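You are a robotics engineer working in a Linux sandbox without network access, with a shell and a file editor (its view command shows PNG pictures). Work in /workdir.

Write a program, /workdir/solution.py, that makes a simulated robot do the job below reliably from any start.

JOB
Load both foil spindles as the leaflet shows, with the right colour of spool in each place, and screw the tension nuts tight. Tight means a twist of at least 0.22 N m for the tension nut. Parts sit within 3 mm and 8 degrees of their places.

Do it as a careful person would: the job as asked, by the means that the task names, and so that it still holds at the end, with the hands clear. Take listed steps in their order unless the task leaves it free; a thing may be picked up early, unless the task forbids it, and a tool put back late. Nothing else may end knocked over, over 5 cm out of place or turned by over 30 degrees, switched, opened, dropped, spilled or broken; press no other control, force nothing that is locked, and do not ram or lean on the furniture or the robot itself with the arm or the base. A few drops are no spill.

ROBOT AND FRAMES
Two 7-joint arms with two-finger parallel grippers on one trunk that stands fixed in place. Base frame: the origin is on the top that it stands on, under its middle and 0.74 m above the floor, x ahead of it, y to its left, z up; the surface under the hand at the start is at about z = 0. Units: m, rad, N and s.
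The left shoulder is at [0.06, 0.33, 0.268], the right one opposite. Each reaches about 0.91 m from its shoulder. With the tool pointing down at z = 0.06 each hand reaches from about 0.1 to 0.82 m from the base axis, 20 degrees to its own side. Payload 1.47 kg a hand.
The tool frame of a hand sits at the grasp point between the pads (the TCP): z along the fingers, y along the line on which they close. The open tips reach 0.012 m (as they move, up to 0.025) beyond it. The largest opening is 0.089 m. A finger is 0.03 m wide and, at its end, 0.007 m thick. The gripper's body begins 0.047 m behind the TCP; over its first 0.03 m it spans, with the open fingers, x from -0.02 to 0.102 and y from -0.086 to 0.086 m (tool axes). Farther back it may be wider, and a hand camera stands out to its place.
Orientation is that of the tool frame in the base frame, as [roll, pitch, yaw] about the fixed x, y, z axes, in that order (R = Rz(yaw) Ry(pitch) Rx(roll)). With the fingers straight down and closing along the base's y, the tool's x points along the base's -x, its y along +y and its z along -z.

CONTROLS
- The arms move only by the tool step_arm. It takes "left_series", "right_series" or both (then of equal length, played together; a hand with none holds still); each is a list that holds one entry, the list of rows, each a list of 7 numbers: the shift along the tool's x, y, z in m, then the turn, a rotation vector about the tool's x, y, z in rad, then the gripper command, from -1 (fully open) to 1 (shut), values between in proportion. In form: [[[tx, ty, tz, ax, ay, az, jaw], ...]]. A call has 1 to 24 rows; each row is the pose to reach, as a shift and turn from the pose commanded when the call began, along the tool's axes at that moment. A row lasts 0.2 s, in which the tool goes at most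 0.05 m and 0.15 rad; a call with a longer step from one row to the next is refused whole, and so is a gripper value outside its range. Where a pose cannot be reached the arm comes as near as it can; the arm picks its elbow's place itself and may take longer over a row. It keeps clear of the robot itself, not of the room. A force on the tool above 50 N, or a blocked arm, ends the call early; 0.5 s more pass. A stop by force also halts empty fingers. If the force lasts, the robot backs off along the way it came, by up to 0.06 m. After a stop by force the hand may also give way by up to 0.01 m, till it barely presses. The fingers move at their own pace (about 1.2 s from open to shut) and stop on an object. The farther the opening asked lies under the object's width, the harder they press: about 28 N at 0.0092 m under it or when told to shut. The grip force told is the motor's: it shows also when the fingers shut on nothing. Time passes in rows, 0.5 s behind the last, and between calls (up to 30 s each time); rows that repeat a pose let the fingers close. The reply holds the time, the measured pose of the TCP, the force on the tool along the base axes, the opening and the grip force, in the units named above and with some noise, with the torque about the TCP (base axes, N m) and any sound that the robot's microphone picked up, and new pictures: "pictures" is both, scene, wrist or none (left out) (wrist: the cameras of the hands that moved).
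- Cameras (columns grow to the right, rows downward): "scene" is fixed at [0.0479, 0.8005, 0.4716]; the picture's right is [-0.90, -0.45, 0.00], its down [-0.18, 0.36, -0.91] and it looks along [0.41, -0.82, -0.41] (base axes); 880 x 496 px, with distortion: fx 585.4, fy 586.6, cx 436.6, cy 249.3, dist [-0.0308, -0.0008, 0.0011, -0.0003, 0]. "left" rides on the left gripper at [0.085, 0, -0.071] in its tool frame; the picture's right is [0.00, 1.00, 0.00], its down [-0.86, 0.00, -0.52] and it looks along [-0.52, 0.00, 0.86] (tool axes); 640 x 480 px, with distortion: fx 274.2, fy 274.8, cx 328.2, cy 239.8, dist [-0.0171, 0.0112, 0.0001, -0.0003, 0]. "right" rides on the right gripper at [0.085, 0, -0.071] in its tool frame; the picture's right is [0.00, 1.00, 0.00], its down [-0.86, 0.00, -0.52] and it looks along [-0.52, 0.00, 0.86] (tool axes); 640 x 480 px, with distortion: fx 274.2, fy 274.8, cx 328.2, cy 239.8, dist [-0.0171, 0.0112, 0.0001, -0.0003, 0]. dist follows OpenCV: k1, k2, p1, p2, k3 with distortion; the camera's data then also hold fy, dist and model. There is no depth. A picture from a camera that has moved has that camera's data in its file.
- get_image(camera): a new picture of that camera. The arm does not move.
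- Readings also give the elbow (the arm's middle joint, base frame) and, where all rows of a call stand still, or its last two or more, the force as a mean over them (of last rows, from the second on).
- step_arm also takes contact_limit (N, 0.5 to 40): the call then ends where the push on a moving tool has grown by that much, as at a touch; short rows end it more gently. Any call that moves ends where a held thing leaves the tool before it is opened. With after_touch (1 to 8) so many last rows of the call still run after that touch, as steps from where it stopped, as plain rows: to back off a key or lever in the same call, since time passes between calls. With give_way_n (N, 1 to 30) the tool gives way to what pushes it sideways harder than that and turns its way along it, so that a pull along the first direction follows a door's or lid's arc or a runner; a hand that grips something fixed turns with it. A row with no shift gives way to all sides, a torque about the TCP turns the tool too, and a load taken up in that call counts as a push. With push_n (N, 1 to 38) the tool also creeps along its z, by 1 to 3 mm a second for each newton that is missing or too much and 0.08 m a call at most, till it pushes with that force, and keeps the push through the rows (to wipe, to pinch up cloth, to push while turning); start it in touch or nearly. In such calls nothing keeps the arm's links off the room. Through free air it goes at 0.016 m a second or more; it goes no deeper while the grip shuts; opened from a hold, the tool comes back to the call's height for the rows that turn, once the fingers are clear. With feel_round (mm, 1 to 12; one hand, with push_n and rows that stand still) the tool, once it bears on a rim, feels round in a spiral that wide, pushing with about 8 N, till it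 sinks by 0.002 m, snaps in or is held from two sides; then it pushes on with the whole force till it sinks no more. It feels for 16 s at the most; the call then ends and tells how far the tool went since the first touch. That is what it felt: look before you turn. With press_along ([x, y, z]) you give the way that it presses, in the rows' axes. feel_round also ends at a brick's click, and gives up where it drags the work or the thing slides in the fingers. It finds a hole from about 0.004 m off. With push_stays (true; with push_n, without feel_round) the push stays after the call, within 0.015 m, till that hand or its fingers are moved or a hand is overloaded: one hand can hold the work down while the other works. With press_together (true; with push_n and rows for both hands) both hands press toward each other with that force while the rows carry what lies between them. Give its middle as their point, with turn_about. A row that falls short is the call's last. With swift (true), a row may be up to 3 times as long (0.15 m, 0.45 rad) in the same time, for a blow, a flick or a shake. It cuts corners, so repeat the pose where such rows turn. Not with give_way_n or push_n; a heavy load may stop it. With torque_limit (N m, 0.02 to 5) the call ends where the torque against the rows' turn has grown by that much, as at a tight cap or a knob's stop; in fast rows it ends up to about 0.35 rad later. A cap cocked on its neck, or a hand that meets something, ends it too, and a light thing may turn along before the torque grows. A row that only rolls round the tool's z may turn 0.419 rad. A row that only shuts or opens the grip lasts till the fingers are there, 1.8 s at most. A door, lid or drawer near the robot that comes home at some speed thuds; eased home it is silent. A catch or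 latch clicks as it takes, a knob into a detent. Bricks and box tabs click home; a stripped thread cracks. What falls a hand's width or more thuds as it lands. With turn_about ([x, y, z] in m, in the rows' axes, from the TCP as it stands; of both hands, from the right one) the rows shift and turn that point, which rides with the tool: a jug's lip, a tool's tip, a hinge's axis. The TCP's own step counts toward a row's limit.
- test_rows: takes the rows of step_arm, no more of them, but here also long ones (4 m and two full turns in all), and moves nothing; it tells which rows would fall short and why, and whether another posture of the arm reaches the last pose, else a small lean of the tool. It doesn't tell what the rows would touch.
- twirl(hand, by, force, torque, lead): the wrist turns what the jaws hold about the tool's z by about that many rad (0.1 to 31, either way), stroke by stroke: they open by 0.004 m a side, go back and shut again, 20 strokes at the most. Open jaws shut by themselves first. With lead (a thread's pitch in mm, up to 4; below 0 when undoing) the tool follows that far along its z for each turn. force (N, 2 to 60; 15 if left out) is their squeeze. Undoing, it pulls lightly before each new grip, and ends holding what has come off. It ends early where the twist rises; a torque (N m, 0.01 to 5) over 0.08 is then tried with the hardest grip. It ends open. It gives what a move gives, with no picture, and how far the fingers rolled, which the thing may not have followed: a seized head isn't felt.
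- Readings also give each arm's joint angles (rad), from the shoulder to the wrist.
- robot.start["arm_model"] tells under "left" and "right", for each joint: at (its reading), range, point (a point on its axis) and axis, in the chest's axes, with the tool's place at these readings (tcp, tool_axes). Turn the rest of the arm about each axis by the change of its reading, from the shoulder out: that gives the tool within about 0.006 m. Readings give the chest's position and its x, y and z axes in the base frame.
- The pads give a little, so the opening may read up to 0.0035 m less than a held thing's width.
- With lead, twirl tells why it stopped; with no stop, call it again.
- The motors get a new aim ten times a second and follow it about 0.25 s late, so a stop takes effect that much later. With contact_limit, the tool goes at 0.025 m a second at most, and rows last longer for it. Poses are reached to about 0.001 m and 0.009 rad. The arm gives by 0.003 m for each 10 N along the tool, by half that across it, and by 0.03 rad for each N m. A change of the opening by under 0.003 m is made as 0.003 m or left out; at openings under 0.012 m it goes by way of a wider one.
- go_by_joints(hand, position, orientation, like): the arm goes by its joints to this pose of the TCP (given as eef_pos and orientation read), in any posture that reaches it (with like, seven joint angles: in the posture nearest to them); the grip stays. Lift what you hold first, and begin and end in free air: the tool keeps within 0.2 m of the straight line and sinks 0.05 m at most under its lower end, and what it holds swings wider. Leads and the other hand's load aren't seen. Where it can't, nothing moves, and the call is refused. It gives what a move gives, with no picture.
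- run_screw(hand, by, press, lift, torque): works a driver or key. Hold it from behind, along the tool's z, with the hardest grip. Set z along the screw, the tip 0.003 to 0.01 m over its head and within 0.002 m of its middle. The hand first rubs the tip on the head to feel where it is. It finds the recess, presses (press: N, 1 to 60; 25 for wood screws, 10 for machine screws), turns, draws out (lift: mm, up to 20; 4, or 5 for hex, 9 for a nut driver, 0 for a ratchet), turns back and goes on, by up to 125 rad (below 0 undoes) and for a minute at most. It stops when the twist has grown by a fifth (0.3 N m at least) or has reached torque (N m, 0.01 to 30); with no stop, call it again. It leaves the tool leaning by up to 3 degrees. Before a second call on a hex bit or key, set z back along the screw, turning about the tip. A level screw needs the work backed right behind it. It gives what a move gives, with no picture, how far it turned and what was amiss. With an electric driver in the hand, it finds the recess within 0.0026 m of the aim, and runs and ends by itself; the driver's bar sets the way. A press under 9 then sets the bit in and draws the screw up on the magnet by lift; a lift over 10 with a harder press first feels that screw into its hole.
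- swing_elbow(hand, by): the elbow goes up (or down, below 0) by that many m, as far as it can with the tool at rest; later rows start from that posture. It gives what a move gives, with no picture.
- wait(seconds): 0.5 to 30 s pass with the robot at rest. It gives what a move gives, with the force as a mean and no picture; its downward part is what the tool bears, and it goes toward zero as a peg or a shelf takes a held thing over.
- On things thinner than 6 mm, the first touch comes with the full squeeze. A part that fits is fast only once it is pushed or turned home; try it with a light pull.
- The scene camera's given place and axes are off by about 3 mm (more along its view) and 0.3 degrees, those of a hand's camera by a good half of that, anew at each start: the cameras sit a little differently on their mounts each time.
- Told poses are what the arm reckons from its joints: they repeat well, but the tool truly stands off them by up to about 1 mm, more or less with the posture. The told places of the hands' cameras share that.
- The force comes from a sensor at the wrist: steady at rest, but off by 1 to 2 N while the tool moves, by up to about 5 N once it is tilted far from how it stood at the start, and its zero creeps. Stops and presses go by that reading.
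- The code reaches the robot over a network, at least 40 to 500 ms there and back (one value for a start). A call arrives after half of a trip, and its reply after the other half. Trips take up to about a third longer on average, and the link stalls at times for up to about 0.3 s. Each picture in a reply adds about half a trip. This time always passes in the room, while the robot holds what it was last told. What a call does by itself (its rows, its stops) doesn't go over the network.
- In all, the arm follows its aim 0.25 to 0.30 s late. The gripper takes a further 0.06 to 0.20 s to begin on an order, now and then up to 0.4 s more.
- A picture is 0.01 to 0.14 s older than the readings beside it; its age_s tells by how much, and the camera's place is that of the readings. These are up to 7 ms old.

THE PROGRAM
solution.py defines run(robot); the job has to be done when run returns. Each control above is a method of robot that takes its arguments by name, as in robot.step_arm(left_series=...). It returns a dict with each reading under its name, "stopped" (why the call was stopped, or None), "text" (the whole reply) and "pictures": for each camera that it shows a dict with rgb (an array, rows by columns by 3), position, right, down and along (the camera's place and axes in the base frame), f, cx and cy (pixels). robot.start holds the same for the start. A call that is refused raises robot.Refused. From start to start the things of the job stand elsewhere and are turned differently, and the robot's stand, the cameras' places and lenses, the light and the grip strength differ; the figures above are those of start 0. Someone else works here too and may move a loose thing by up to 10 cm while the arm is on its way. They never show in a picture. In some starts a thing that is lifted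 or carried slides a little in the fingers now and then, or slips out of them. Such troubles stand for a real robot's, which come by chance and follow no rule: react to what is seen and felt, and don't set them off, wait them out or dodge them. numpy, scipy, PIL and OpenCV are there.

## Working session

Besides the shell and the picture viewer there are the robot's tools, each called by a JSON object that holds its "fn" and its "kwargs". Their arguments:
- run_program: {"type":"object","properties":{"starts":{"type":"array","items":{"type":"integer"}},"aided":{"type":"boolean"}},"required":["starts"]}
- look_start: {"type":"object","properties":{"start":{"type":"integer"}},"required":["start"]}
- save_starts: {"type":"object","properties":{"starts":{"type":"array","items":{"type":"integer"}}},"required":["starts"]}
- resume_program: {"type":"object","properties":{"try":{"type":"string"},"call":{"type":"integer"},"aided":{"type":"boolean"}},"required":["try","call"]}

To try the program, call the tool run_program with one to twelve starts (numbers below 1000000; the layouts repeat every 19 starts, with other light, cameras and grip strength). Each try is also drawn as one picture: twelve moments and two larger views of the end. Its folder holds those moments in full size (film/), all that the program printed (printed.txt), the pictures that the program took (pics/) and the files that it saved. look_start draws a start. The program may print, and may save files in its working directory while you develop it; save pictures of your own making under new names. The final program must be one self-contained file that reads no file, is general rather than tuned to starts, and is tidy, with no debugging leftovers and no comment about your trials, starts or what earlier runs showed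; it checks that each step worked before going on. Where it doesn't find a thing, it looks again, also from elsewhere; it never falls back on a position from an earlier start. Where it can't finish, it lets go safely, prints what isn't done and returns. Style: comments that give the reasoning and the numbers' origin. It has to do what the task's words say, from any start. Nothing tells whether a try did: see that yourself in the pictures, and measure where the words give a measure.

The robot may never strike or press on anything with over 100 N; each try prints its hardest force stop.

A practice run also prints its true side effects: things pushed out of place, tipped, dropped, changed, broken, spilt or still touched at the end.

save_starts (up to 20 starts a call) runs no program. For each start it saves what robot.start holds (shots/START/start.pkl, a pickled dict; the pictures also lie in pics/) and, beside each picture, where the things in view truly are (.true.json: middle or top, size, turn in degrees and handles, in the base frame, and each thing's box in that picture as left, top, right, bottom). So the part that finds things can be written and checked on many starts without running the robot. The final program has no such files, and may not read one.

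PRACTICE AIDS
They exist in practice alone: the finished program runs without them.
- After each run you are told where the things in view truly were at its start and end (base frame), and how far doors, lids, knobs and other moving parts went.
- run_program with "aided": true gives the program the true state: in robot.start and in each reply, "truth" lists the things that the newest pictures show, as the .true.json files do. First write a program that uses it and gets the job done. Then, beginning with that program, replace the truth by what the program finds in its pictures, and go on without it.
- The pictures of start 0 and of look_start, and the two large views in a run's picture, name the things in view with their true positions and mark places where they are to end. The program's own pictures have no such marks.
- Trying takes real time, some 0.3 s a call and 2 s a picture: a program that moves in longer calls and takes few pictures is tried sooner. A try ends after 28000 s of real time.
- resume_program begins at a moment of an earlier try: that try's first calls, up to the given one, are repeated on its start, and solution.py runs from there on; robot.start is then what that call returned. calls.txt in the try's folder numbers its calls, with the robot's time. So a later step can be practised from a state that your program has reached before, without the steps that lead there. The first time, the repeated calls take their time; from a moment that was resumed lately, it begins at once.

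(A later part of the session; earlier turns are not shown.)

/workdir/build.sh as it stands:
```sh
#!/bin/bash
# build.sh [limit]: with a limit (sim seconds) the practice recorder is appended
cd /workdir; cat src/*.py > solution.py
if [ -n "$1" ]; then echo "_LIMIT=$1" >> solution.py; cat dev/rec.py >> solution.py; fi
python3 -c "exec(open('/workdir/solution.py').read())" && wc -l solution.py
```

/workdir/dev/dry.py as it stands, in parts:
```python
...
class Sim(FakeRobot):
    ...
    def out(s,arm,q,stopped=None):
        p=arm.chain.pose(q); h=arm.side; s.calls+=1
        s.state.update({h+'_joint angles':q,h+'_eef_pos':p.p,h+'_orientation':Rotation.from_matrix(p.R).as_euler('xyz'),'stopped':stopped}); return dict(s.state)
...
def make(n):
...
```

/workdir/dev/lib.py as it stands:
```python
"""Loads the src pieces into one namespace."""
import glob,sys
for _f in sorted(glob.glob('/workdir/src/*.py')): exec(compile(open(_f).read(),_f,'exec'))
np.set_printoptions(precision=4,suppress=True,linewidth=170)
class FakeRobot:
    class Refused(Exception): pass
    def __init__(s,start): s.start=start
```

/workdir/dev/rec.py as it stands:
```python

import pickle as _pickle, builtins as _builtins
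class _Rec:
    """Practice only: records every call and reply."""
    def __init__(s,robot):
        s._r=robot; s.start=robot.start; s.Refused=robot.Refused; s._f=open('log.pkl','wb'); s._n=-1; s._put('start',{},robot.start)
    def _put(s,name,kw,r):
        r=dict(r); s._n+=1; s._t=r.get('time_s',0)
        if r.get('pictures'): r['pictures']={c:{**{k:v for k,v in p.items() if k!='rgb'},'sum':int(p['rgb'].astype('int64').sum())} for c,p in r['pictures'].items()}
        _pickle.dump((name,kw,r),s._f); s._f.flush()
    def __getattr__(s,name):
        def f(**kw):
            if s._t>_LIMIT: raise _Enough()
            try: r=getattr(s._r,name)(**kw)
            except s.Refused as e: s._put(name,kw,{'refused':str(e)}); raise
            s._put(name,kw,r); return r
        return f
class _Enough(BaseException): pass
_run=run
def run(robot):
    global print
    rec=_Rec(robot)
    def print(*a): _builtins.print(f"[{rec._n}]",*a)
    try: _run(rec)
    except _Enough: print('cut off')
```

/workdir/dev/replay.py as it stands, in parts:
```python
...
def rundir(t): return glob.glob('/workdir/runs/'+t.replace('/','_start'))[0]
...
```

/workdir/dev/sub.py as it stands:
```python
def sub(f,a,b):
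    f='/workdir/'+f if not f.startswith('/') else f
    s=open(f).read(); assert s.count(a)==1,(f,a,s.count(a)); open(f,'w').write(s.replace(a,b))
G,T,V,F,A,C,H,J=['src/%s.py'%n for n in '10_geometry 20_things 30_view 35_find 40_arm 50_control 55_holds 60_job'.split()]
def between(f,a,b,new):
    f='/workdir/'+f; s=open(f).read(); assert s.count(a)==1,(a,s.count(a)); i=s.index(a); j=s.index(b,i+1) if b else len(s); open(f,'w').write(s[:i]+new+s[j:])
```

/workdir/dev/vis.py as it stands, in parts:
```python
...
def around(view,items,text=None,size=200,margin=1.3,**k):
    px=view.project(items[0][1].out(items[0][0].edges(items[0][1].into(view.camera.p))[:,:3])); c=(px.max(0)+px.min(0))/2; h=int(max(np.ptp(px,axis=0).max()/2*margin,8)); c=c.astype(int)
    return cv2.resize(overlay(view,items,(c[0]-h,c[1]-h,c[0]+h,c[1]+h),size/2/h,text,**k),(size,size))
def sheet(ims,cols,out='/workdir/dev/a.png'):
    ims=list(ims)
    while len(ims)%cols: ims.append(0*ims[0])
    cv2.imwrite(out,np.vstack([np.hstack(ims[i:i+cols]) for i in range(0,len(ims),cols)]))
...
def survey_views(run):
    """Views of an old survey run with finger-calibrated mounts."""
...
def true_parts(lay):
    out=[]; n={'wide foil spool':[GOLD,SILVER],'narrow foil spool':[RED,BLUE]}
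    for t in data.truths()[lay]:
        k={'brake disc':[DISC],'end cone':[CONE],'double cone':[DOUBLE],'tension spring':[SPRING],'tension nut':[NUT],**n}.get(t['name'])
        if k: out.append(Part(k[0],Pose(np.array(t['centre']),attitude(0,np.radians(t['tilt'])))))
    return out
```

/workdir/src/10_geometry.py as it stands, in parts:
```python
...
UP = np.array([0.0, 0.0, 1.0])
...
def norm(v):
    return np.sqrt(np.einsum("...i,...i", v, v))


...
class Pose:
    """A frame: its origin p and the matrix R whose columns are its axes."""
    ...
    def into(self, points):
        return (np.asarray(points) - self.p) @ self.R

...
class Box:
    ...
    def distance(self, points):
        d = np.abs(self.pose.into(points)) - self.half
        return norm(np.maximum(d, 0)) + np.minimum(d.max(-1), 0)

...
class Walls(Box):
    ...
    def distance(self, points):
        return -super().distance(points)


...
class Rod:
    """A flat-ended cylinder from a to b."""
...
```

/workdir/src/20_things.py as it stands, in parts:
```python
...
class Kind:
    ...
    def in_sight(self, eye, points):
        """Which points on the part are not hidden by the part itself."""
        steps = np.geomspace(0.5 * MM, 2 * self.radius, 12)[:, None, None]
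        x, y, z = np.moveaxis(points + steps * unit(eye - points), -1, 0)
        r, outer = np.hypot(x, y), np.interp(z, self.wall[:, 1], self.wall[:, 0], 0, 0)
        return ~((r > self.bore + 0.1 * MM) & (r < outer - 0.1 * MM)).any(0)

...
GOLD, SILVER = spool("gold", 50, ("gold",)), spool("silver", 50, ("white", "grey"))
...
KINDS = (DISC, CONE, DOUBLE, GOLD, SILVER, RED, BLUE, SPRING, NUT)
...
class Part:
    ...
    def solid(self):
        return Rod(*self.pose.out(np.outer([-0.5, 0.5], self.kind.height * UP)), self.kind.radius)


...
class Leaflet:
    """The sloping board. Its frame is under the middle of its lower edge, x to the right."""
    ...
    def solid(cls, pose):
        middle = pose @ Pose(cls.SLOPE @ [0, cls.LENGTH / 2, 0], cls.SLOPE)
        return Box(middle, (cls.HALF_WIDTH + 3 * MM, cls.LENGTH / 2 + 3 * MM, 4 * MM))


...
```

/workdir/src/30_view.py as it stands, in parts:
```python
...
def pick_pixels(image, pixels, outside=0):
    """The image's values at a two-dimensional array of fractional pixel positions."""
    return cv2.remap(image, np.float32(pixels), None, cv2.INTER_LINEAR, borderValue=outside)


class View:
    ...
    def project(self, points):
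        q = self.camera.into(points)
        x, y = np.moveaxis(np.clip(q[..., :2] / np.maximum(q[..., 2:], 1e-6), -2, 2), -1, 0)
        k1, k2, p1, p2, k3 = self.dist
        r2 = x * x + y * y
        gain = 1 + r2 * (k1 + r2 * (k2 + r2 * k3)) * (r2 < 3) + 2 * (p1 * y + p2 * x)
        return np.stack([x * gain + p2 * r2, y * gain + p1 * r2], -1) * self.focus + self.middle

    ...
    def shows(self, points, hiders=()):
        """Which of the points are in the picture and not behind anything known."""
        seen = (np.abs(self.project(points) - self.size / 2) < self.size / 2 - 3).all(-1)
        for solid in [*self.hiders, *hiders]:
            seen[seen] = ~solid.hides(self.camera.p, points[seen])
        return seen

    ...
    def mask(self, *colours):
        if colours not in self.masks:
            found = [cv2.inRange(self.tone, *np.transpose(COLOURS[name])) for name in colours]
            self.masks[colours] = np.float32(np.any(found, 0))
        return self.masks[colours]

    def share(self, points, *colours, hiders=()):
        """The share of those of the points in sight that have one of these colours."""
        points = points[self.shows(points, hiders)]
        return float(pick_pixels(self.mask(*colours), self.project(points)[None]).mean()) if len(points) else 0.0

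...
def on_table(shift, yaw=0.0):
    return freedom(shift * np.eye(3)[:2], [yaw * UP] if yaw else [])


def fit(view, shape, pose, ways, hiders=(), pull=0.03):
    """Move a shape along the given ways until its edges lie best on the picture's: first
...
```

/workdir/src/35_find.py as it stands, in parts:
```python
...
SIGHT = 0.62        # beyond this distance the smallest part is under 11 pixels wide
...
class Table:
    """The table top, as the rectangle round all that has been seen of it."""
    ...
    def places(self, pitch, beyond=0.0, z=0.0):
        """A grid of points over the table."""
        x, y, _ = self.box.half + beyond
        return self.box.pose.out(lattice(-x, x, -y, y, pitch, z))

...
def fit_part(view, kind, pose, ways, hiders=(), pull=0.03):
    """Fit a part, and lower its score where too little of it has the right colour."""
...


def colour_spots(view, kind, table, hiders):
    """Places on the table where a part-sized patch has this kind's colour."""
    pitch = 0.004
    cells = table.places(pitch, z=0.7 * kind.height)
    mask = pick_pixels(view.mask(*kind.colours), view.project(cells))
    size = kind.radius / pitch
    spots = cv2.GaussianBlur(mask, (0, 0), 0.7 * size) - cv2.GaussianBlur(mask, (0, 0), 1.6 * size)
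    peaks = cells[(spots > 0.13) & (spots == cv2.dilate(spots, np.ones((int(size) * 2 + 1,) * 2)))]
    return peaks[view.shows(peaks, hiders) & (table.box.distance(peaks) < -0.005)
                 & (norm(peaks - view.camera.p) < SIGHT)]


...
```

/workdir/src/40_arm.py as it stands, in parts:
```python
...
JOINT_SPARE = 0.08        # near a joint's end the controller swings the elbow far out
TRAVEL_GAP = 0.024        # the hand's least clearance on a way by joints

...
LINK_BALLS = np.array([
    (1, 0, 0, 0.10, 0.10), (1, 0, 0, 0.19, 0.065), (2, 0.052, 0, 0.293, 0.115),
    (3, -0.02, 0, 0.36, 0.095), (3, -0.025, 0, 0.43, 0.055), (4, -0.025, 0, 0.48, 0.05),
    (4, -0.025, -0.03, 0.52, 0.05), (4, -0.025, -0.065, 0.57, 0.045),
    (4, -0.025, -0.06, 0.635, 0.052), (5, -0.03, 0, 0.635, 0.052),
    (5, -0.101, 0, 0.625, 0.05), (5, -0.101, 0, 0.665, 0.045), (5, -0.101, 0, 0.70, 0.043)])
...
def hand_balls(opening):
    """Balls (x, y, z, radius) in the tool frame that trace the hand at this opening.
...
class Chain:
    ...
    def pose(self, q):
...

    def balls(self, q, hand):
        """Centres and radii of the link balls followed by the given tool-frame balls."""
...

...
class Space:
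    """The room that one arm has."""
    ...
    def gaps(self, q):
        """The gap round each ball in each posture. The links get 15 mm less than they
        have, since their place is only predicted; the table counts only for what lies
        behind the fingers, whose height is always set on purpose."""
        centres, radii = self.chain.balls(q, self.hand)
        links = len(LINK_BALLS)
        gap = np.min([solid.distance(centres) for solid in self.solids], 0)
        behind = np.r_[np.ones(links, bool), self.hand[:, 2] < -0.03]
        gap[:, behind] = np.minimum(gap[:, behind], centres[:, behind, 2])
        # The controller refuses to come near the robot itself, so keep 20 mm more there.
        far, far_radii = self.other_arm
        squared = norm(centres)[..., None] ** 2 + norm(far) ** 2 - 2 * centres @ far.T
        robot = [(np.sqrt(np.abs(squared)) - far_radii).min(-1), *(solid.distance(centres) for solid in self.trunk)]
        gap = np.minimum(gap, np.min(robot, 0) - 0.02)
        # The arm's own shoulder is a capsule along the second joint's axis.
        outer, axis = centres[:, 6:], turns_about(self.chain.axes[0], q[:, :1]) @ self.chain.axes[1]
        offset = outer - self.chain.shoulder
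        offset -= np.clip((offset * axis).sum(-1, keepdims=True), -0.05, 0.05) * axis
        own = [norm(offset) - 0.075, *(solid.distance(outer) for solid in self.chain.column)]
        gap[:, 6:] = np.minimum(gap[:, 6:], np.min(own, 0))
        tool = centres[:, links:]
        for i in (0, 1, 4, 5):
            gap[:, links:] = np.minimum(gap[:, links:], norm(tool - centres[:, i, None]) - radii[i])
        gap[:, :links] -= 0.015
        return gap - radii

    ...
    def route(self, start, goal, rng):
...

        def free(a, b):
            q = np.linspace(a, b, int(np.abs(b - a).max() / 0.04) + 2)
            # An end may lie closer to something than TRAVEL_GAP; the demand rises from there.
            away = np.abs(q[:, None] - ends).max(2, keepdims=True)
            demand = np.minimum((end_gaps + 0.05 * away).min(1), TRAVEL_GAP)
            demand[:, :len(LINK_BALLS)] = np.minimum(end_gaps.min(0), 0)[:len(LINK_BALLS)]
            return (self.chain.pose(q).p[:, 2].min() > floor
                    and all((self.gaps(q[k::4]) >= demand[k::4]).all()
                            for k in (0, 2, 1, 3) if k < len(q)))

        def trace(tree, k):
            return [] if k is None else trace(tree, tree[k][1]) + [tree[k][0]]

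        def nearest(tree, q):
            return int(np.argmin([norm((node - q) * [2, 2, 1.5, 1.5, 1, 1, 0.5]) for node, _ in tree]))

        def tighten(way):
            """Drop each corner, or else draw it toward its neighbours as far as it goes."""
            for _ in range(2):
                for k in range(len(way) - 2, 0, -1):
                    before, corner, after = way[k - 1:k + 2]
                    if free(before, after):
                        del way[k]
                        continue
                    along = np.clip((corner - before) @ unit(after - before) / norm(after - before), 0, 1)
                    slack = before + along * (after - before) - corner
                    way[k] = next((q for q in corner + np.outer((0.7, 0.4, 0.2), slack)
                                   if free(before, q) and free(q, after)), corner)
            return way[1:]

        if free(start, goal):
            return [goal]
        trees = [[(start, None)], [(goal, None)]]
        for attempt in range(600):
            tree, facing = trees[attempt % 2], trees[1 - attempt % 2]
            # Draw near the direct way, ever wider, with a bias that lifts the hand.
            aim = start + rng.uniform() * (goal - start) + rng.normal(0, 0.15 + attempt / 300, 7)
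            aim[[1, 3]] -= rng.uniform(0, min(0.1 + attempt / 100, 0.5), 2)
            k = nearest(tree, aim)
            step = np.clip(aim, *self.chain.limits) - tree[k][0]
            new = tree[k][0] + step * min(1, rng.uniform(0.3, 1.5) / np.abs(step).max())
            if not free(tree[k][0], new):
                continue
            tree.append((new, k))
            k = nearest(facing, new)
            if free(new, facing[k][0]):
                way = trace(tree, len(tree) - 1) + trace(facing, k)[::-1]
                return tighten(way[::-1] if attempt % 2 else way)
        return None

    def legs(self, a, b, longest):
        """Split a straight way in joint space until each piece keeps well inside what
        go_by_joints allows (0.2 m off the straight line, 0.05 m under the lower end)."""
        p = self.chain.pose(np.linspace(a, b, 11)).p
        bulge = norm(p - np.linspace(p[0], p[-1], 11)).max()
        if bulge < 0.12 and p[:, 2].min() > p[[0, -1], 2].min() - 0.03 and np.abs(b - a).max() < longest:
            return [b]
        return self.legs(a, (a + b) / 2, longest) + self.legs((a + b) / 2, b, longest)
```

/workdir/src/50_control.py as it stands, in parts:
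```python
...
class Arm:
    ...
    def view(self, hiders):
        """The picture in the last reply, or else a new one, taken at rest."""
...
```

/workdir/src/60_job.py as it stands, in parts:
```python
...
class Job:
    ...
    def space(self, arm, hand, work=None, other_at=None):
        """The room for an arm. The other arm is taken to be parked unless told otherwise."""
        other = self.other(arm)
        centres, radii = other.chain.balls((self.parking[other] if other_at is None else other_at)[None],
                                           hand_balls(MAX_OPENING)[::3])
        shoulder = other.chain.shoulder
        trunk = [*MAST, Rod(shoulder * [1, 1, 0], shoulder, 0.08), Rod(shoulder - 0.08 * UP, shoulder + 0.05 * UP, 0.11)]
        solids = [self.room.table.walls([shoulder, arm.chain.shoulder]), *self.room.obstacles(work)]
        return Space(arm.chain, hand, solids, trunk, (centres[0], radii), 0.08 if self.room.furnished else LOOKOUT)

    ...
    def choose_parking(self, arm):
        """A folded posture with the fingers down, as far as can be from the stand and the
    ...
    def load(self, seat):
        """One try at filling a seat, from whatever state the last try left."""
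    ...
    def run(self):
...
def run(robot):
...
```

View /workdir/dev/a.png

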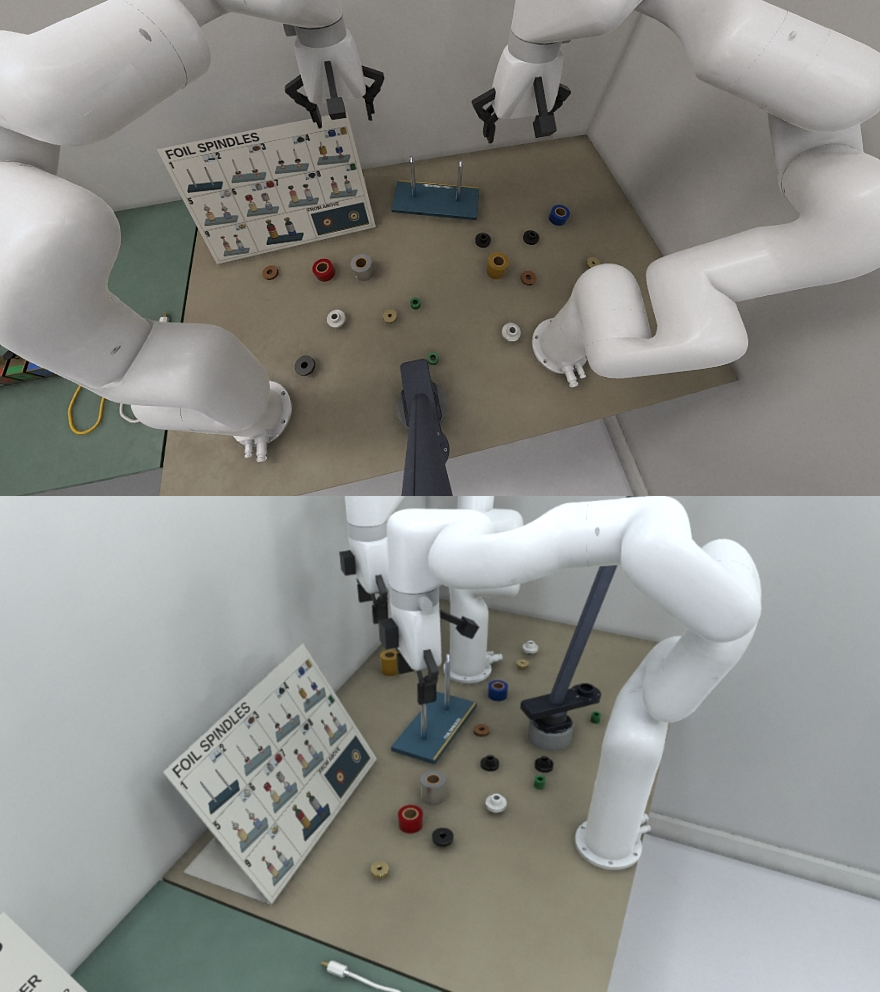

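```bash
cd /workdir/dev && python3 - <<'E'
from sub import *
between(A,"        # The controller refuses to come near","        # The arm's own shoulder",'''        # The controller refuses to come near the robot itself, so only half of such a gap counts.
        far, far_radii = self.other_arm
        squared = norm(centres)[..., None] ** 2 + norm(far) ** 2 - 2 * centres @ far.T
        robot = [(np.sqrt(np.abs(squared)) - far_radii).min(-1), *(solid.distance(centres) for solid in self.trunk)]
        gap = np.minimum(gap, (np.min(robot, 0) + radii) / 2)
''')
sub(J,"Rod(shoulder - 0.08 * UP, shoulder + 0.05 * UP, 0.11)","Rod(shoulder - 0.09 * UP, shoulder + 0.06 * UP, 0.125)")
E
python3 dry.py 26 | grep -v turned & python3 dry.py 29 | grep -v turned; wait; cat rooms.py; cat > t26.py <<'E'
from vis import *
from replay import rundir
ims=[]
for t,lay in (('011/28',9),('012/35',16)):
    V=survey_views(rundir(t))
    for p in true_parts(lay):
        if p.kind is GOLD:
            for v in V:
                if v.shows(p.pose.p[None])[0] and v.share(p.pose.out(GOLD.skin),'gold')<0.3 and norm(p.pose.p-v.camera.p)<SIGHT:
                    m=fit_part(v,SILVER,p.pose,on_table(0.012)); m0=fit(v,SILVER,p.pose,on_table(0.012))
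                    sk=m.pose.out(SILVER.skin[SILVER.in_sight(m.pose.into(v.camera.p),SILVER.skin)]); tone=pick_pixels(v.tone,v.project(sk)[None])[0]
                    print(t,'%.2f %.2f'%(m0.score,m.score),np.percentile(tone,[25,50,75],axis=0).T.round(2).tolist())
                    ims.append(around(v,[(SILVER,m.pose)],'%.2f %.2f'%(m0.score,m.score),margin=2))
sheet(ims,6)
E
rm -f a.png; python3 t26.py
```

```text
== 26 7
l r33/2.1 rllrr r-43/0.7 rr l-43/0.9  r-30/0.9 r l58/3.3 l N3.3r N2.2 | cpu 26 sim 585 calls 277
== 29 10
brake disc on the left spindle: no free way for the right arm
blue spool on the right spindle: no free way for the right arm
end cone on the right spindle: no free way for the right arm
end cone on the right spindle: no free way for the right arm
end cone on the right spindle: no free way for the right arm
tension spring on the right spindle: no free way for the left arm
tension spring on the right spindle: no free way for the left arm
tension spring on the right spindle: no free way for the left arm
tension nut on the right spindle: no free way for the right arm
 r33/2.3  r58/2.8  r-43/3.6 r r58/7.9 rr r33/1.6 rrlrr r-30/0.8  r-30/1.1  r-30/1.8 r l58/5.1  l58/4.7  l-30/5.0 l N2.4 r-30/1.2  r-43/1.5  N4.8 | cpu 88 sim 678 calls 328
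"""Builds each layout's Room from the old survey pictures."""
from vis import *
from data import *
import pickle
out={}
for r in SURVEYS:
    lay=startno(r)%19; room=Room()
    for v in survey_views(r):
        st=log(r)[0][2]; A=[Arm(FakeRobot(st),s) for s in HANDS]; o=A[v.side=='left']
        v.hiders+=[*A[0].chain.column,*A[1].chain.column,*o.chain.hiders(np.array(v.reply[o.side+'_joint angles']))]
        room.survey(v); room.watch(v)
    c=[sum(p.kind is k for p in room.loose) for k in KINDS]; print(startno(r),lay,c,'' if c==[2,4,2,1,1,1,1,2,2] else 'ODD',sorted(round(p.tilt) for p in room.loose if not p.kind.two_way),flush=True)
    b=room.table.box
    out[startno(r)]=dict(run=r,table=(b.pose.p,b.pose.R,b.half),fix=[(m.pose.p,m.pose.R) for m in room.fixtures.values()],parts=[(KINDS.index(p.kind),p.pose.p,p.pose.R,p.evidence) for p in room.loose])
pickle.dump(out,open('rooms.pkl','wb'))
012/35 0.52 0.52 [[68.9, 221.56, 245.46], [0.02, 0.03, 0.14], [-0.3, 0.02, 0.06]]
012/35 0.43 0.43 [[67.81, 73.44, 188.36], [0.01, 0.02, 0.15], [-0.31, -0.02, 0.01]]
012/35 0.53 0.53 [[68.77, 235.5, 249.7], [0.05, 0.05, 0.12], [-0.19, 0.12, 0.18]]
012/35 0.50 0.50 [[65.87, 250.85, 255.02], [0.04, 0.05, 0.12], [-0.13, 0.21, 0.29]]
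```

View /workdir/dev/a.png

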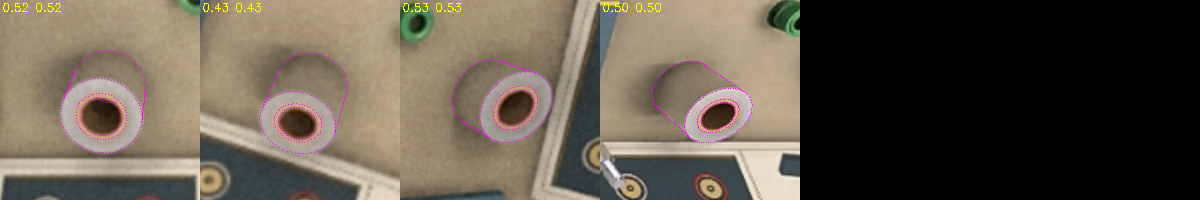

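```bash
cd /workdir/dev && cat > t27.py <<'E'
from vis import *
from data import *
import pickle
ROOMS=pickle.load(open('rooms.pkl','rb'))
def spots(view,cols,z,table):
    pitch=.004; cells = table.places(pitch, z=z); mask = pick_pixels(view.mask(*cols), view.project(cells)); size = .025 / pitch
    s = cv2.GaussianBlur(mask, (0, 0), 0.7 * size) - cv2.GaussianBlur(mask, (0, 0), 1.6 * size)
    k=(s>0.05)&(s == cv2.dilate(s, np.ones((int(size) * 2 + 1,) * 2))); return cells[k],s[k]
res=[]
for n,d in ROOMS.items():
    T=Table(); T.box=Box(Pose(*d['table'][:2]),d['table'][2]); V=survey_views(d['run']); leaf=[Leaflet.solid(Pose(*d['fix'][1]))]
    P=[p for k,p,R,e in d['parts'] if KINDS[k] is SILVER] or [p.pose.p for p in true_parts(n%19) if p.kind is GOLD and all(norm(p.pose.p-o[1])>.02 for o in d['parts'])]
    if not P: print('none',n); continue
    for v in V:
        if v.shows(P[0]+SILVER.skin,leaf).mean()>.9 and norm(P[0]-v.camera.p)<SIGHT:
            row=[n]
            for cols,z in ((('white','grey'),.035),(('white','grey'),.05),(('white','grey','cork'),.05),(('white','grey','cork'),.045),(('cork',),.05)):
                c,s=spots(v,cols,z,T); k=norm((c-P[0])[:,:2]).argmin(); row+=[norm((c[k]-P[0])[:2])*1e3,s[k]]
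            res.append(row+[fit_part(v,SILVER,Pose(P[0],np.eye(3)),on_table(.012)).score])
res=np.array(res); print(len(res)); print(np.percentile(res[:,1:],[0,5,25,50,75,95,100],axis=0).round(2))
E
python3 t27.py
```

```text
none 28
130
[[  0.61   0.12   1.31   0.05   0.65   0.18   0.61   0.19   0.61   0.05   0.43]
 [  1.53   0.15   1.65   0.15   0.93   0.2    1.31   0.21   1.36   0.05   0.51]
 [  4.1    0.18   3.45   0.18   2.31   0.24   2.74   0.24   3.96   0.06   0.54]
 [  7.11   0.2    5.7    0.2    3.21   0.25   4.46   0.26   7.02   0.07   0.56]
 [ 13.48   0.22   8.27   0.22   5.01   0.28   6.97   0.28  94.64   0.1    0.58]
 [ 32.69   0.29  30.9    0.29  15.52   0.32  23.33   0.31 269.6    0.27   0.64]
 [ 66.24   0.37  61.68   0.37  39.75   0.37  57.31   0.37 453.42   0.31   0.68]]
```

```bash
cd /workdir/dev && python3 - <<'E'
from sub import *
sub(F,'''    pitch = 0.004
    cells = table.places(pitch, z=0.7 * kind.height)
    mask = pick_pixels(view.mask(*kind.colours), view.project(cells))
''','''    pitch, colours, height = 0.004, kind.colours, 0.7 * kind.height
    if kind is SILVER:      # its side mirrors the table; only its top and brown core stand out
        colours, height = (*colours, "cork"), kind.height
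    cells = table.places(pitch, z=height)
    mask = pick_pixels(view.mask(*colours), view.project(cells))
''')
E
cat > t28.py <<'E'
from dry import *
old=Space.route
def route(s,a,b,rng):
    t=time.time(); w=old(s,a,b,rng); g=s.gaps(np.array([a,b]))
    if w is None or time.time()-t>1: print('FAIL' if w is None else len(w),'%.1fs'%(time.time()-t),a.round(1),b.round(1),s.chain.pose(a).p.round(2),s.chain.pose(b).p.round(2),(g.min(1)*1e3).round(),g.argmin(1),g.shape[1])
    return w
Space.route=route
for n in map(int,sys.argv[1:]):
    sim,job=make(n); job.run()
E
python3 t28.py 29 | cut -c1-200
```

```text
FAIL 1.6s [ 1.1 -0.6 -0.4  2.2 -0.2  1.4 -2.4] [ 2.6  0.1  0.2  2.7  2.3 -0.8 -0.5] [ 0.35 -0.17  0.32] [-0.03 -0.11  0.09] [58. 15.] [ 8 17] 72
brake disc on the left spindle: no free way for the right arm
7 1.5s [ 1.1 -0.6 -0.4  2.2 -0.2  1.4 -2.4] [ 2.6  0.6  0.3  2.4  2.3 -1.2  0. ] [ 0.35 -0.17  0.32] [-0.04 -0.12  0.09] [58. 14.] [ 8 26] 72
FAIL 1.7s [ 1.  -0.5  0.2  2.5 -0.5  1.2  1.9] [ 2.1 -0.6  0.2  3.  -0.2  1.2  2.7] [ 0.27 -0.08  0.23] [ 0.03 -0.19  0.09] [39. 27.] [10 42] 72
blue spool on the right spindle: no free way for the right arm
3 1.1s [ 2.1 -0.6  0.2  3.  -0.2  1.2  2.7] [ 1.2 -0.4  0.1  2.5 -0.2  1.6  2.7] [ 0.03 -0.19  0.09] [ 0.17 -0.13  0.21] [30. 13.] [46 72] 73
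FAIL 1.9s [ 0.3 -0.3  0.2  2.4  0.5  1.4 -2.3] [ 2.3 -0.1  0.2  2.6 -0.4  1.1 -0.6] [ 0.28 -0.09  0.23] [-0.14 -0.11  0.1 ] [41. 17.] [13 33] 72
end cone on the right spindle: no free way for the right arm
FAIL 1.8s [ 0.3 -0.3  0.2  2.4  0.5  1.4 -2.3] [ 2.2 -0.2  0.4  2.6 -0.5  1.  -0.8] [ 0.28 -0.09  0.23] [-0.14 -0.11  0.1 ] [41. 19.] [13 33] 72
end cone on the right spindle: no free way for the right arm
5 2.1s [ 0.3 -0.3  0.2  2.4  0.5  1.4 -2.3] [ 2.3 -0.1  0.2  2.6 -0.4  1.1 -0.6] [ 0.28 -0.09  0.23] [-0.14 -0.11  0.1 ] [41. 17.] [13 33] 72
FAIL 1.7s [ 2.3 -0.1  0.3  2.6 -0.4  1.1 -0.6] [ 1.5 -0.9 -0.1  2.8 -0.5  1.6 -0.9] [-0.14 -0.11  0.1 ] [ 0.21 -0.19  0.23] [20. 12.] [39 72] 73
end cone on the right spindle: no free way for the right arm
FAIL 1.9s [-1.4 -0.6  0.   1.8  0.   1.9  0. ] [ 2.6  0.6 -0.1  1.8 -0.5  1.6  2.7] [0.11 0.59 0.48] [-0.15 -0.02  0.09] [33.  7.] [32 17] 72
tension spring on the right spindle: no free way for the left arm
FAIL 2.1s [-1.4 -0.6  0.   1.8  0.   1.9  0. ] [ 2.6  0.6 -0.1  1.8 -0.5  1.6  2.7] [0.11 0.59 0.48] [-0.15 -0.02  0.09] [33.  7.] [32 17] 72
tension spring on the right spindle: no free way for the left arm
7 2.2s [-1.4 -0.6  0.   1.8  0.   1.9  0. ] [ 2.6  0.3 -0.3  2.2 -0.3  1.1 -0.6] [0.11 0.59 0.48] [-0.15 -0.01  0.09] [33.  6.] [32 33] 72
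FAIL 1.9s [ 2.6  0.3 -0.3  2.2 -0.3  1.1 -0.6] [ 1.3  0.4 -0.3  1.6 -2.4 -1.  -1.4] [-0.15 -0.02  0.09] [ 0.18 -0.18  0.21] [ 2. 10.] [72 10] 73
tension spring on the right spindle: no free way for the left arm
5 1.9s [ 2.6  0.3 -0.3  2.2 -0.3  1.1 -0.6] [ 1.3  0.4 -0.3  1.6 -2.4 -1.  -1.4] [-0.15 -0.02  0.09] [ 0.18 -0.18  0.21] [ 2. 10.] [72 10] 73
turned 38.66666666666667
FAIL 1.9s [ 0.5 -0.5  0.3  2.5  0.2  1.1 -0.1] [ 2.4 -0.5  0.3  2.9  0.2  1.3 -0. ] [ 0.28 -0.09  0.22] [-0.08 -0.29  0.1 ] [24. 33.] [15 13] 72
tension nut on the right spindle: no free way for the right arm
4 2.0s [ 0.5 -0.5  0.3  2.5  0.2  1.1 -0.1] [ 2.4 -0.2  0.3  2.7  0.1  1.4  0. ] [ 0.28 -0.09  0.22] [-0.09 -0.28  0.1 ] [24. 37.] [15 15] 72
turned 38.62222222222222
```

```bash
cd /workdir/dev && python3 - <<'E'
from sub import *
between(A,"        trees = [[(start, None)]","    def legs(",'''        trees = [[(start, None)], [(goal, None)]]
        for attempt in range(1000):
            # Draw near the direct way, ever wider and ever more toward the folded posture,
            # which lifts the hand and draws it in.
            boldness = rng.uniform(0.1, min(0.2 + attempt / 100, 1))
            aim = start + np.clip(rng.uniform(-0.2, 1.2), 0, 1) * (goal - start)
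            aim[1:4] += rng.uniform(0, 1.3 * boldness) * (FOLDED - aim[1:4])
            aim = np.clip(aim + rng.normal(0, rng.uniform(0.2, 0.9) * boldness, 7), *self.chain.limits)
            tree, facing = trees[attempt % 2], trees[1 - attempt % 2]
            if grow(tree, aim) and grow(facing, tree[-1][0]) == 1:
                return tighten(trace(trees[0], -1) + trace(trees[1], -1)[-2::-1])
        return None

''')
between(A,"        def nearest(tree","        def tighten",'''        def grow(tree, aim):
            """Add a branch from the nearest node toward the aim; tells how far it got."""
            k = int(np.argmin([norm((node - aim) * [2, 2, 1.5, 1.5, 1, 1, 0.5]) for node, _ in tree]))
            for share in (1, 0.5, 0.2):
                end = tree[k][0] + share * (aim - tree[k][0])
                if free(tree[k][0], end):
                    tree.append((end, k))
                    return share
            return 0

''')
sub(A,"TRAVEL_GAP = 0.024 ","FOLDED = (-0.8, 0, 2.0)   # second to fourth joint, with the hand high over its own shoulder\nTRAVEL_GAP = 0.024 ")
E
python3 t28.py 29 | cut -c1-200
```

```text
FAIL 8.5s [ 1.1 -0.6 -0.4  2.2 -0.2  1.4 -2.4] [ 2.6  0.1  0.2  2.7  2.3 -0.8 -0.5] [ 0.35 -0.17  0.32] [-0.03 -0.11  0.09] [58. 15.] [ 8 17] 72
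brake disc on the left spindle: no free way for the right arm
FAIL 8.1s [ 1.1 -0.6 -0.4  2.2 -0.2  1.4 -2.4] [ 2.6  0.6  0.3  2.4  2.3 -1.2  0. ] [ 0.35 -0.17  0.32] [-0.04 -0.12  0.09] [58. 14.] [ 8 26] 72
brake disc on the left spindle: no free way for the right arm
FAIL 8.7s [ 1.1 -0.6 -0.4  2.2 -0.2  1.4 -2.4] [ 2.6  0.1  0.2  2.7  2.3 -0.8 -0.5] [ 0.35 -0.17  0.32] [-0.03 -0.11  0.09] [58. 15.] [ 8 17] 72
brake disc on the left spindle: no free way for the right arm
FAIL 8.8s [ 1.1 -0.6 -0.4  2.2 -0.2  1.4 -2.4] [ 2.6  0.1  0.2  2.7  2.3 -0.8 -0.5] [ 0.35 -0.17  0.32] [-0.03 -0.11  0.09] [58. 15.] [ 8 17] 72
brake disc on the left spindle: no free way for the right arm
Stopping: gave up on the brake disc on the left spindle. Not done: brake disc on the left spindle, brake disc on the right spindle, end cone on the left spindle, end cone on the right spindle, gold sp
5 2.9s [ 1.1 -0.6 -0.4  2.2 -0.2  1.4 -2.4] [-1.6 -0.8  0.   2.2  0.   1.7  0. ] [ 0.35 -0.17  0.32] [ 0.05 -0.56  0.4 ] [58. 31.] [8 2] 72
```

```bash
cd /workdir/dev && cat > t29.py <<'E'
from dry import *
sim,job=make(29); job.parking={a:job.choose_parking(a) for a in job.arms}; print(job.parking.values())
arm=job.arms[1]; S=job.space(arm,hand_balls(0.089))
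a=np.array([ 1.1,-0.6,-0.4,2.2,-0.2,1.4,-2.4]); b=np.array([ 2.6,0.1,0.2,2.7,2.3,-0.8,-0.5])
W=S.solids[0]; print(W.pose.p,W.half,np.degrees(np.arctan2(W.pose.R[1,0],W.pose.R[0,0])))
for a,b in((a,b),([ 0.3,-0.3,0.2,2.4,0.5,1.4,-2.3],[ 2.3,-0.1,0.2,2.6,-0.4,1.1,-0.6])):
  for q in np.linspace(a,b,11):
    g=S.gaps(q[None])[0]; k=g.argmin(); C,r=S.chain.balls(q[None],S.hand); c=C[0,k]
    d=[s.distance(c) for s in S.solids]; e=[s.distance(c) for s in S.trunk]; kk=13+g[13:].argmin()
    print(q.round(1),S.chain.pose(q).p.round(2),'%.0f'%(g[k]*1e3),k,'solid',np.argmin(d),'%.0f'%((min(d)-r[k])*1e3),'trunk',np.argmin(e),'%.0f'%((min(e)-r[k])*1e3),'hand %.0f'%(g[kk]*1e3),kk)
E
python3 t29.py
```

```text
dict_values([array([-1.4   , -0.55  ,  0.    ,  1.8   ,  0.    ,  1.8916,  0.    ]), array([-1.6   , -0.8   ,  0.    ,  2.2   ,  0.    ,  1.7416,  0.    ])])
[0.0809 0.0111 0.    ] [0.4994 0.6081 9.    ] -45.0
[ 1.1 -0.6 -0.4  2.2 -0.2  1.4 -2.4] [ 0.35 -0.14  0.35] 68 8 solid 0 83 trunk 3 399 hand 130 26
[ 1.2 -0.5 -0.3  2.2  0.   1.2 -2.2] [ 0.28 -0.02  0.34] 80 2 solid 0 95 trunk 3 283 hand 98 52
[ 1.4 -0.5 -0.3  2.3  0.3  1.  -2. ] [0.2  0.07 0.34] 48 52 solid 3 324 trunk 2 176 hand 48 52
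[ 1.6 -0.4 -0.2  2.4  0.6  0.7 -1.8] [0.11 0.13 0.33] 7 37 solid 6 318 trunk 5 35 hand 7 37
[ 1.7 -0.3 -0.2  2.4  0.8  0.5 -1.6] [0.03 0.17 0.31] -15 37 solid 14 309 trunk 5 -9 hand -15 37
[ 1.8 -0.2 -0.1  2.4  1.   0.3 -1.4] [-0.03  0.17  0.27] -5 46 solid 14 292 trunk 5 11 hand -5 46
[ 2.  -0.2 -0.   2.5  1.3  0.1 -1.3] [-0.08  0.15  0.23] -25 9 solid 4 290 trunk 2 -20 hand -3 65
[ 2.2 -0.1  0.   2.6  1.6 -0.1 -1.1] [-0.1   0.11  0.18] -45 12 solid 19 258 trunk 2 -59 hand -18 64
[ 2.3 -0.   0.1  2.6  1.8 -0.4 -0.9] [-0.11  0.04  0.13] -12 46 solid 19 157 trunk 2 -24 hand -12 46
[ 2.4  0.   0.1  2.7  2.  -0.6 -0.7] [-0.08 -0.04  0.1 ] -8 52 solid 19 202 trunk 2 -17 hand -8 52
[ 2.6  0.1  0.2  2.7  2.3 -0.8 -0.5] [-0.04 -0.12  0.09] 17 17 solid 16 85 trunk 1 34 hand 17 17
[ 0.3 -0.3  0.2  2.4  0.5  1.4 -2.3] [ 0.27 -0.09  0.22] 42 33 solid 3 42 trunk 1 233 hand 42 33
[ 0.5 -0.3  0.2  2.4  0.4  1.4 -2.1] [ 0.23 -0.08  0.2 ] 42 34 solid 3 42 trunk 1 186 hand 42 34
[ 0.7 -0.3  0.2  2.4  0.3  1.3 -2. ] [ 0.19 -0.07  0.18] 47 13 solid 4 47 trunk 1 136 hand 47 13
[ 0.9 -0.2  0.2  2.5  0.2  1.3 -1.8] [ 0.15 -0.06  0.16] 36 37 solid 5 121 trunk 1 72 hand 36 37
[ 1.1 -0.2  0.2  2.5  0.1  1.3 -1.6] [ 0.11 -0.06  0.15] 15 37 solid 5 114 trunk 1 31 hand 15 37
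[ 1.3 -0.2  0.2  2.5  0.   1.2 -1.4] [ 0.07 -0.06  0.14] -10 52 solid 13 196 trunk 2 -21 hand -10 52
[ 1.5 -0.2  0.2  2.5 -0.   1.2 -1.3] [ 0.04 -0.06  0.13] -14 12 solid 4 227 trunk 2 2 hand -11 38
[ 1.7 -0.2  0.2  2.5 -0.1  1.2 -1.1] [ 0.   -0.07  0.12] -46 11 solid 19 255 trunk 2 -61 hand -27 64
[ 1.9 -0.1  0.2  2.6 -0.2  1.2 -0.9] [-0.03 -0.08  0.11] -29 8 solid 4 277 trunk 2 -28 hand -10 43
[ 2.1 -0.1  0.2  2.6 -0.3  1.1 -0.8] [-0.07 -0.09  0.1 ] -16 8 solid 20 289 trunk 2 -2 hand -7 45
[ 2.3 -0.1  0.2  2.6 -0.4  1.1 -0.6] [-0.1  -0.11  0.09] 7 45 solid 19 92 trunk 1 14 hand 7 45
```

```bash
cd /workdir/dev && python3 - <<'E'
from sub import *
between(A,"        trees = [[(start, None)]","    def legs(",'''        trees = [[(start, None)], [(goal, None)]]
        for boldness in np.minimum(np.arange(0.15, 3, 0.15), 1):
            # Draw near the direct way, ever wider, with a bias that lifts the hand.
            aims = start + np.clip(rng.uniform(-0.1, 1.1, (100, 1)), 0, 1) * (goal - start)
            aims += boldness * rng.normal([0, -0.4, 0, -0.3, 0, 0, 0], [0.2, 0.4, 0.4, 0.8, 0.7, 0.7, 0.7], aims.shape)
            aims = np.clip(aims, *self.chain.limits)
            for aim, (tree, facing) in product(aims[allowed(aims)][:20], (trees, trees[::-1])):
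                if grow(tree, aim) and grow(facing, tree[-1][0]) == 1:
                    return tighten(trace(trees[0], -1) + trace(trees[1], -1)[-2::-1])
        return None

''')
between(A,"        def free(a, b):","        def trace(",'''        def allowed(q):
            # An end may lie closer to something than TRAVEL_GAP; the demand rises from there.
            away = np.abs(q[:, None] - ends).max(2, keepdims=True)
            demand = np.minimum((end_gaps + 0.05 * away).min(1), TRAVEL_GAP)
            demand[:, :len(LINK_BALLS)] = np.minimum(end_gaps.min(0), 0)[:len(LINK_BALLS)]
            return (self.chain.pose(q).p[:, 2] > floor) & (self.gaps(q) >= demand).all(1)

        def free(a, b):
            q = np.linspace(a, b, int(np.abs(b - a).max() / 0.04) + 5)
            return allowed(q[4::8]).all() and allowed(q).all()

''')
sub(A,"FOLDED = (-0.8, 0, 2.0)   # second to fourth joint, with the hand high over its own shoulder\n","")
E
python3 t28.py 29 | cut -c1-200
```

```text
7 3.5s [ 1.1 -0.6 -0.4  2.2 -0.2  1.4 -2.4] [ 2.6  0.1  0.2  2.7  2.3 -0.8 -0.5] [ 0.35 -0.17  0.32] [-0.03 -0.11  0.09] [58. 15.] [ 8 17] 72
8 4.2s [ 2.5  0.1  0.2  2.7  2.3 -0.8 -0.5] [ 0.7 -0.5 -0.3  2.6  0.5  1.1 -1.9] [-0.03 -0.11  0.09] [ 0.29 -0.11  0.21] [16. 11.] [17 72] 73
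4 1.2s [ 1.2 -0.6  0.1  2.6 -0.3  1.6  2.4] [-1.6 -0.8  0.   2.2  0.   1.7  0. ] [ 0.19 -0.17  0.23] [ 0.05 -0.56  0.4 ] [41. 31.] [13  2] 72
5 1.2s [-1.6 -0.8  0.   2.2  0.   1.7  0. ] [ 0.5  0.4  0.2  2.   0.6  1.  -2.2] [ 0.05 -0.56  0.4 ] [0.33 0.08 0.11] [31. 35.] [ 2 33] 72
4 4.7s [ 0.6 -0.2 -0.1  2.3  0.4  1.5 -2.5] [ 2.4 -0.3  0.2  2.7 -0.6  0.9 -0.9] [ 0.28 -0.09  0.23] [-0.14 -0.11  0.1 ] [41. 23.] [33 33] 72
6 2.7s [ 2.4 -0.3  0.2  2.7 -0.6  0.9 -0.9] [ 1.6 -0.7 -0.3  2.6 -0.4  1.7 -0.4] [-0.14 -0.11  0.1 ] [ 0.19 -0.2   0.23] [23. 12.] [33 72] 73
3 1.1s [ 1.6 -0.6 -0.3  2.6 -0.4  1.7 -0.4] [ 1.3  0.2 -0.   2.2  0.8  0.9 -2.2] [ 0.19 -0.17  0.23] [0.1  0.13 0.09] [37. 15.] [ 2 26] 72
5 3.7s [ 0.6 -0.2 -0.1  2.3  0.4  1.5 -2.5] [ 2.4  0.4 -0.   2.1 -0.5  1.4 -0.5] [ 0.28 -0.09  0.21] [-0.15 -0.01  0.09] [25.  5.] [13 33] 72
5 2.8s [ 2.4  0.4 -0.   2.1 -0.5  1.4 -0.5] [ 1.6 -0.4 -0.3  2.5 -0.4  1.7 -0.3] [-0.15 -0.02  0.09] [ 0.19 -0.17  0.21] [ 2. 14.] [72 72] 73
5 1.6s [ 1.7 -0.3 -0.3  2.5 -0.4  1.7 -0.3] [-1.6 -0.8  0.   2.2  0.   1.7  0. ] [ 0.18 -0.15  0.21] [ 0.05 -0.56  0.4 ] [27. 31.] [17  2] 72
4 1.0s [-1.4 -0.6  0.   1.8  0.   1.9  0. ] [-0.1  0.   0.2  2.8 -0.2 -0.2  0.1] [0.11 0.59 0.48] [0.49 0.23 0.1 ] [33. 60.] [32 13] 72
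4 1.7s [-1.6 -0.8  0.   2.2  0.   1.7  0. ] [ 0.5 -0.5  0.3  2.5  0.2  1.1  2. ] [ 0.05 -0.56  0.4 ] [ 0.28 -0.09  0.22] [31. 14.] [ 2 35] 72
turned 38.66666666666667
4 3.2s [ 0.9 -0.5 -0.   2.5 -0.   1.1 -0.1] [ 2.4 -0.5  0.3  2.9  0.2  1.3 -0. ] [ 0.28 -0.09  0.22] [-0.08 -0.29  0.1 ] [24. 33.] [35 13] 72
4 2.5s [ 2.4 -0.5  0.3  2.9  0.2  1.3 -0. ] [ 1.4 -0.6 -0.3  2.6 -0.3  1.7 -0.3] [-0.08 -0.29  0.1 ] [ 0.19 -0.2   0.22] [ 9. 16.] [72 72] 73
tension nut on the right spindle: the way down for the tension nut is not free
turned 38.8
3 1.3s [-0.2 -1.5  0.7  2.7  0.7  1.8  0.5] [-1.6 -0.8  0.   2.2  0.   1.7  0. ] [ 0.19 -0.17  0.22] [ 0.05 -0.56  0.4 ] [13. 31.] [46  2] 72
```

```bash
cd /workdir && ./build.sh 1100
```

```text
1802 solution.py
```

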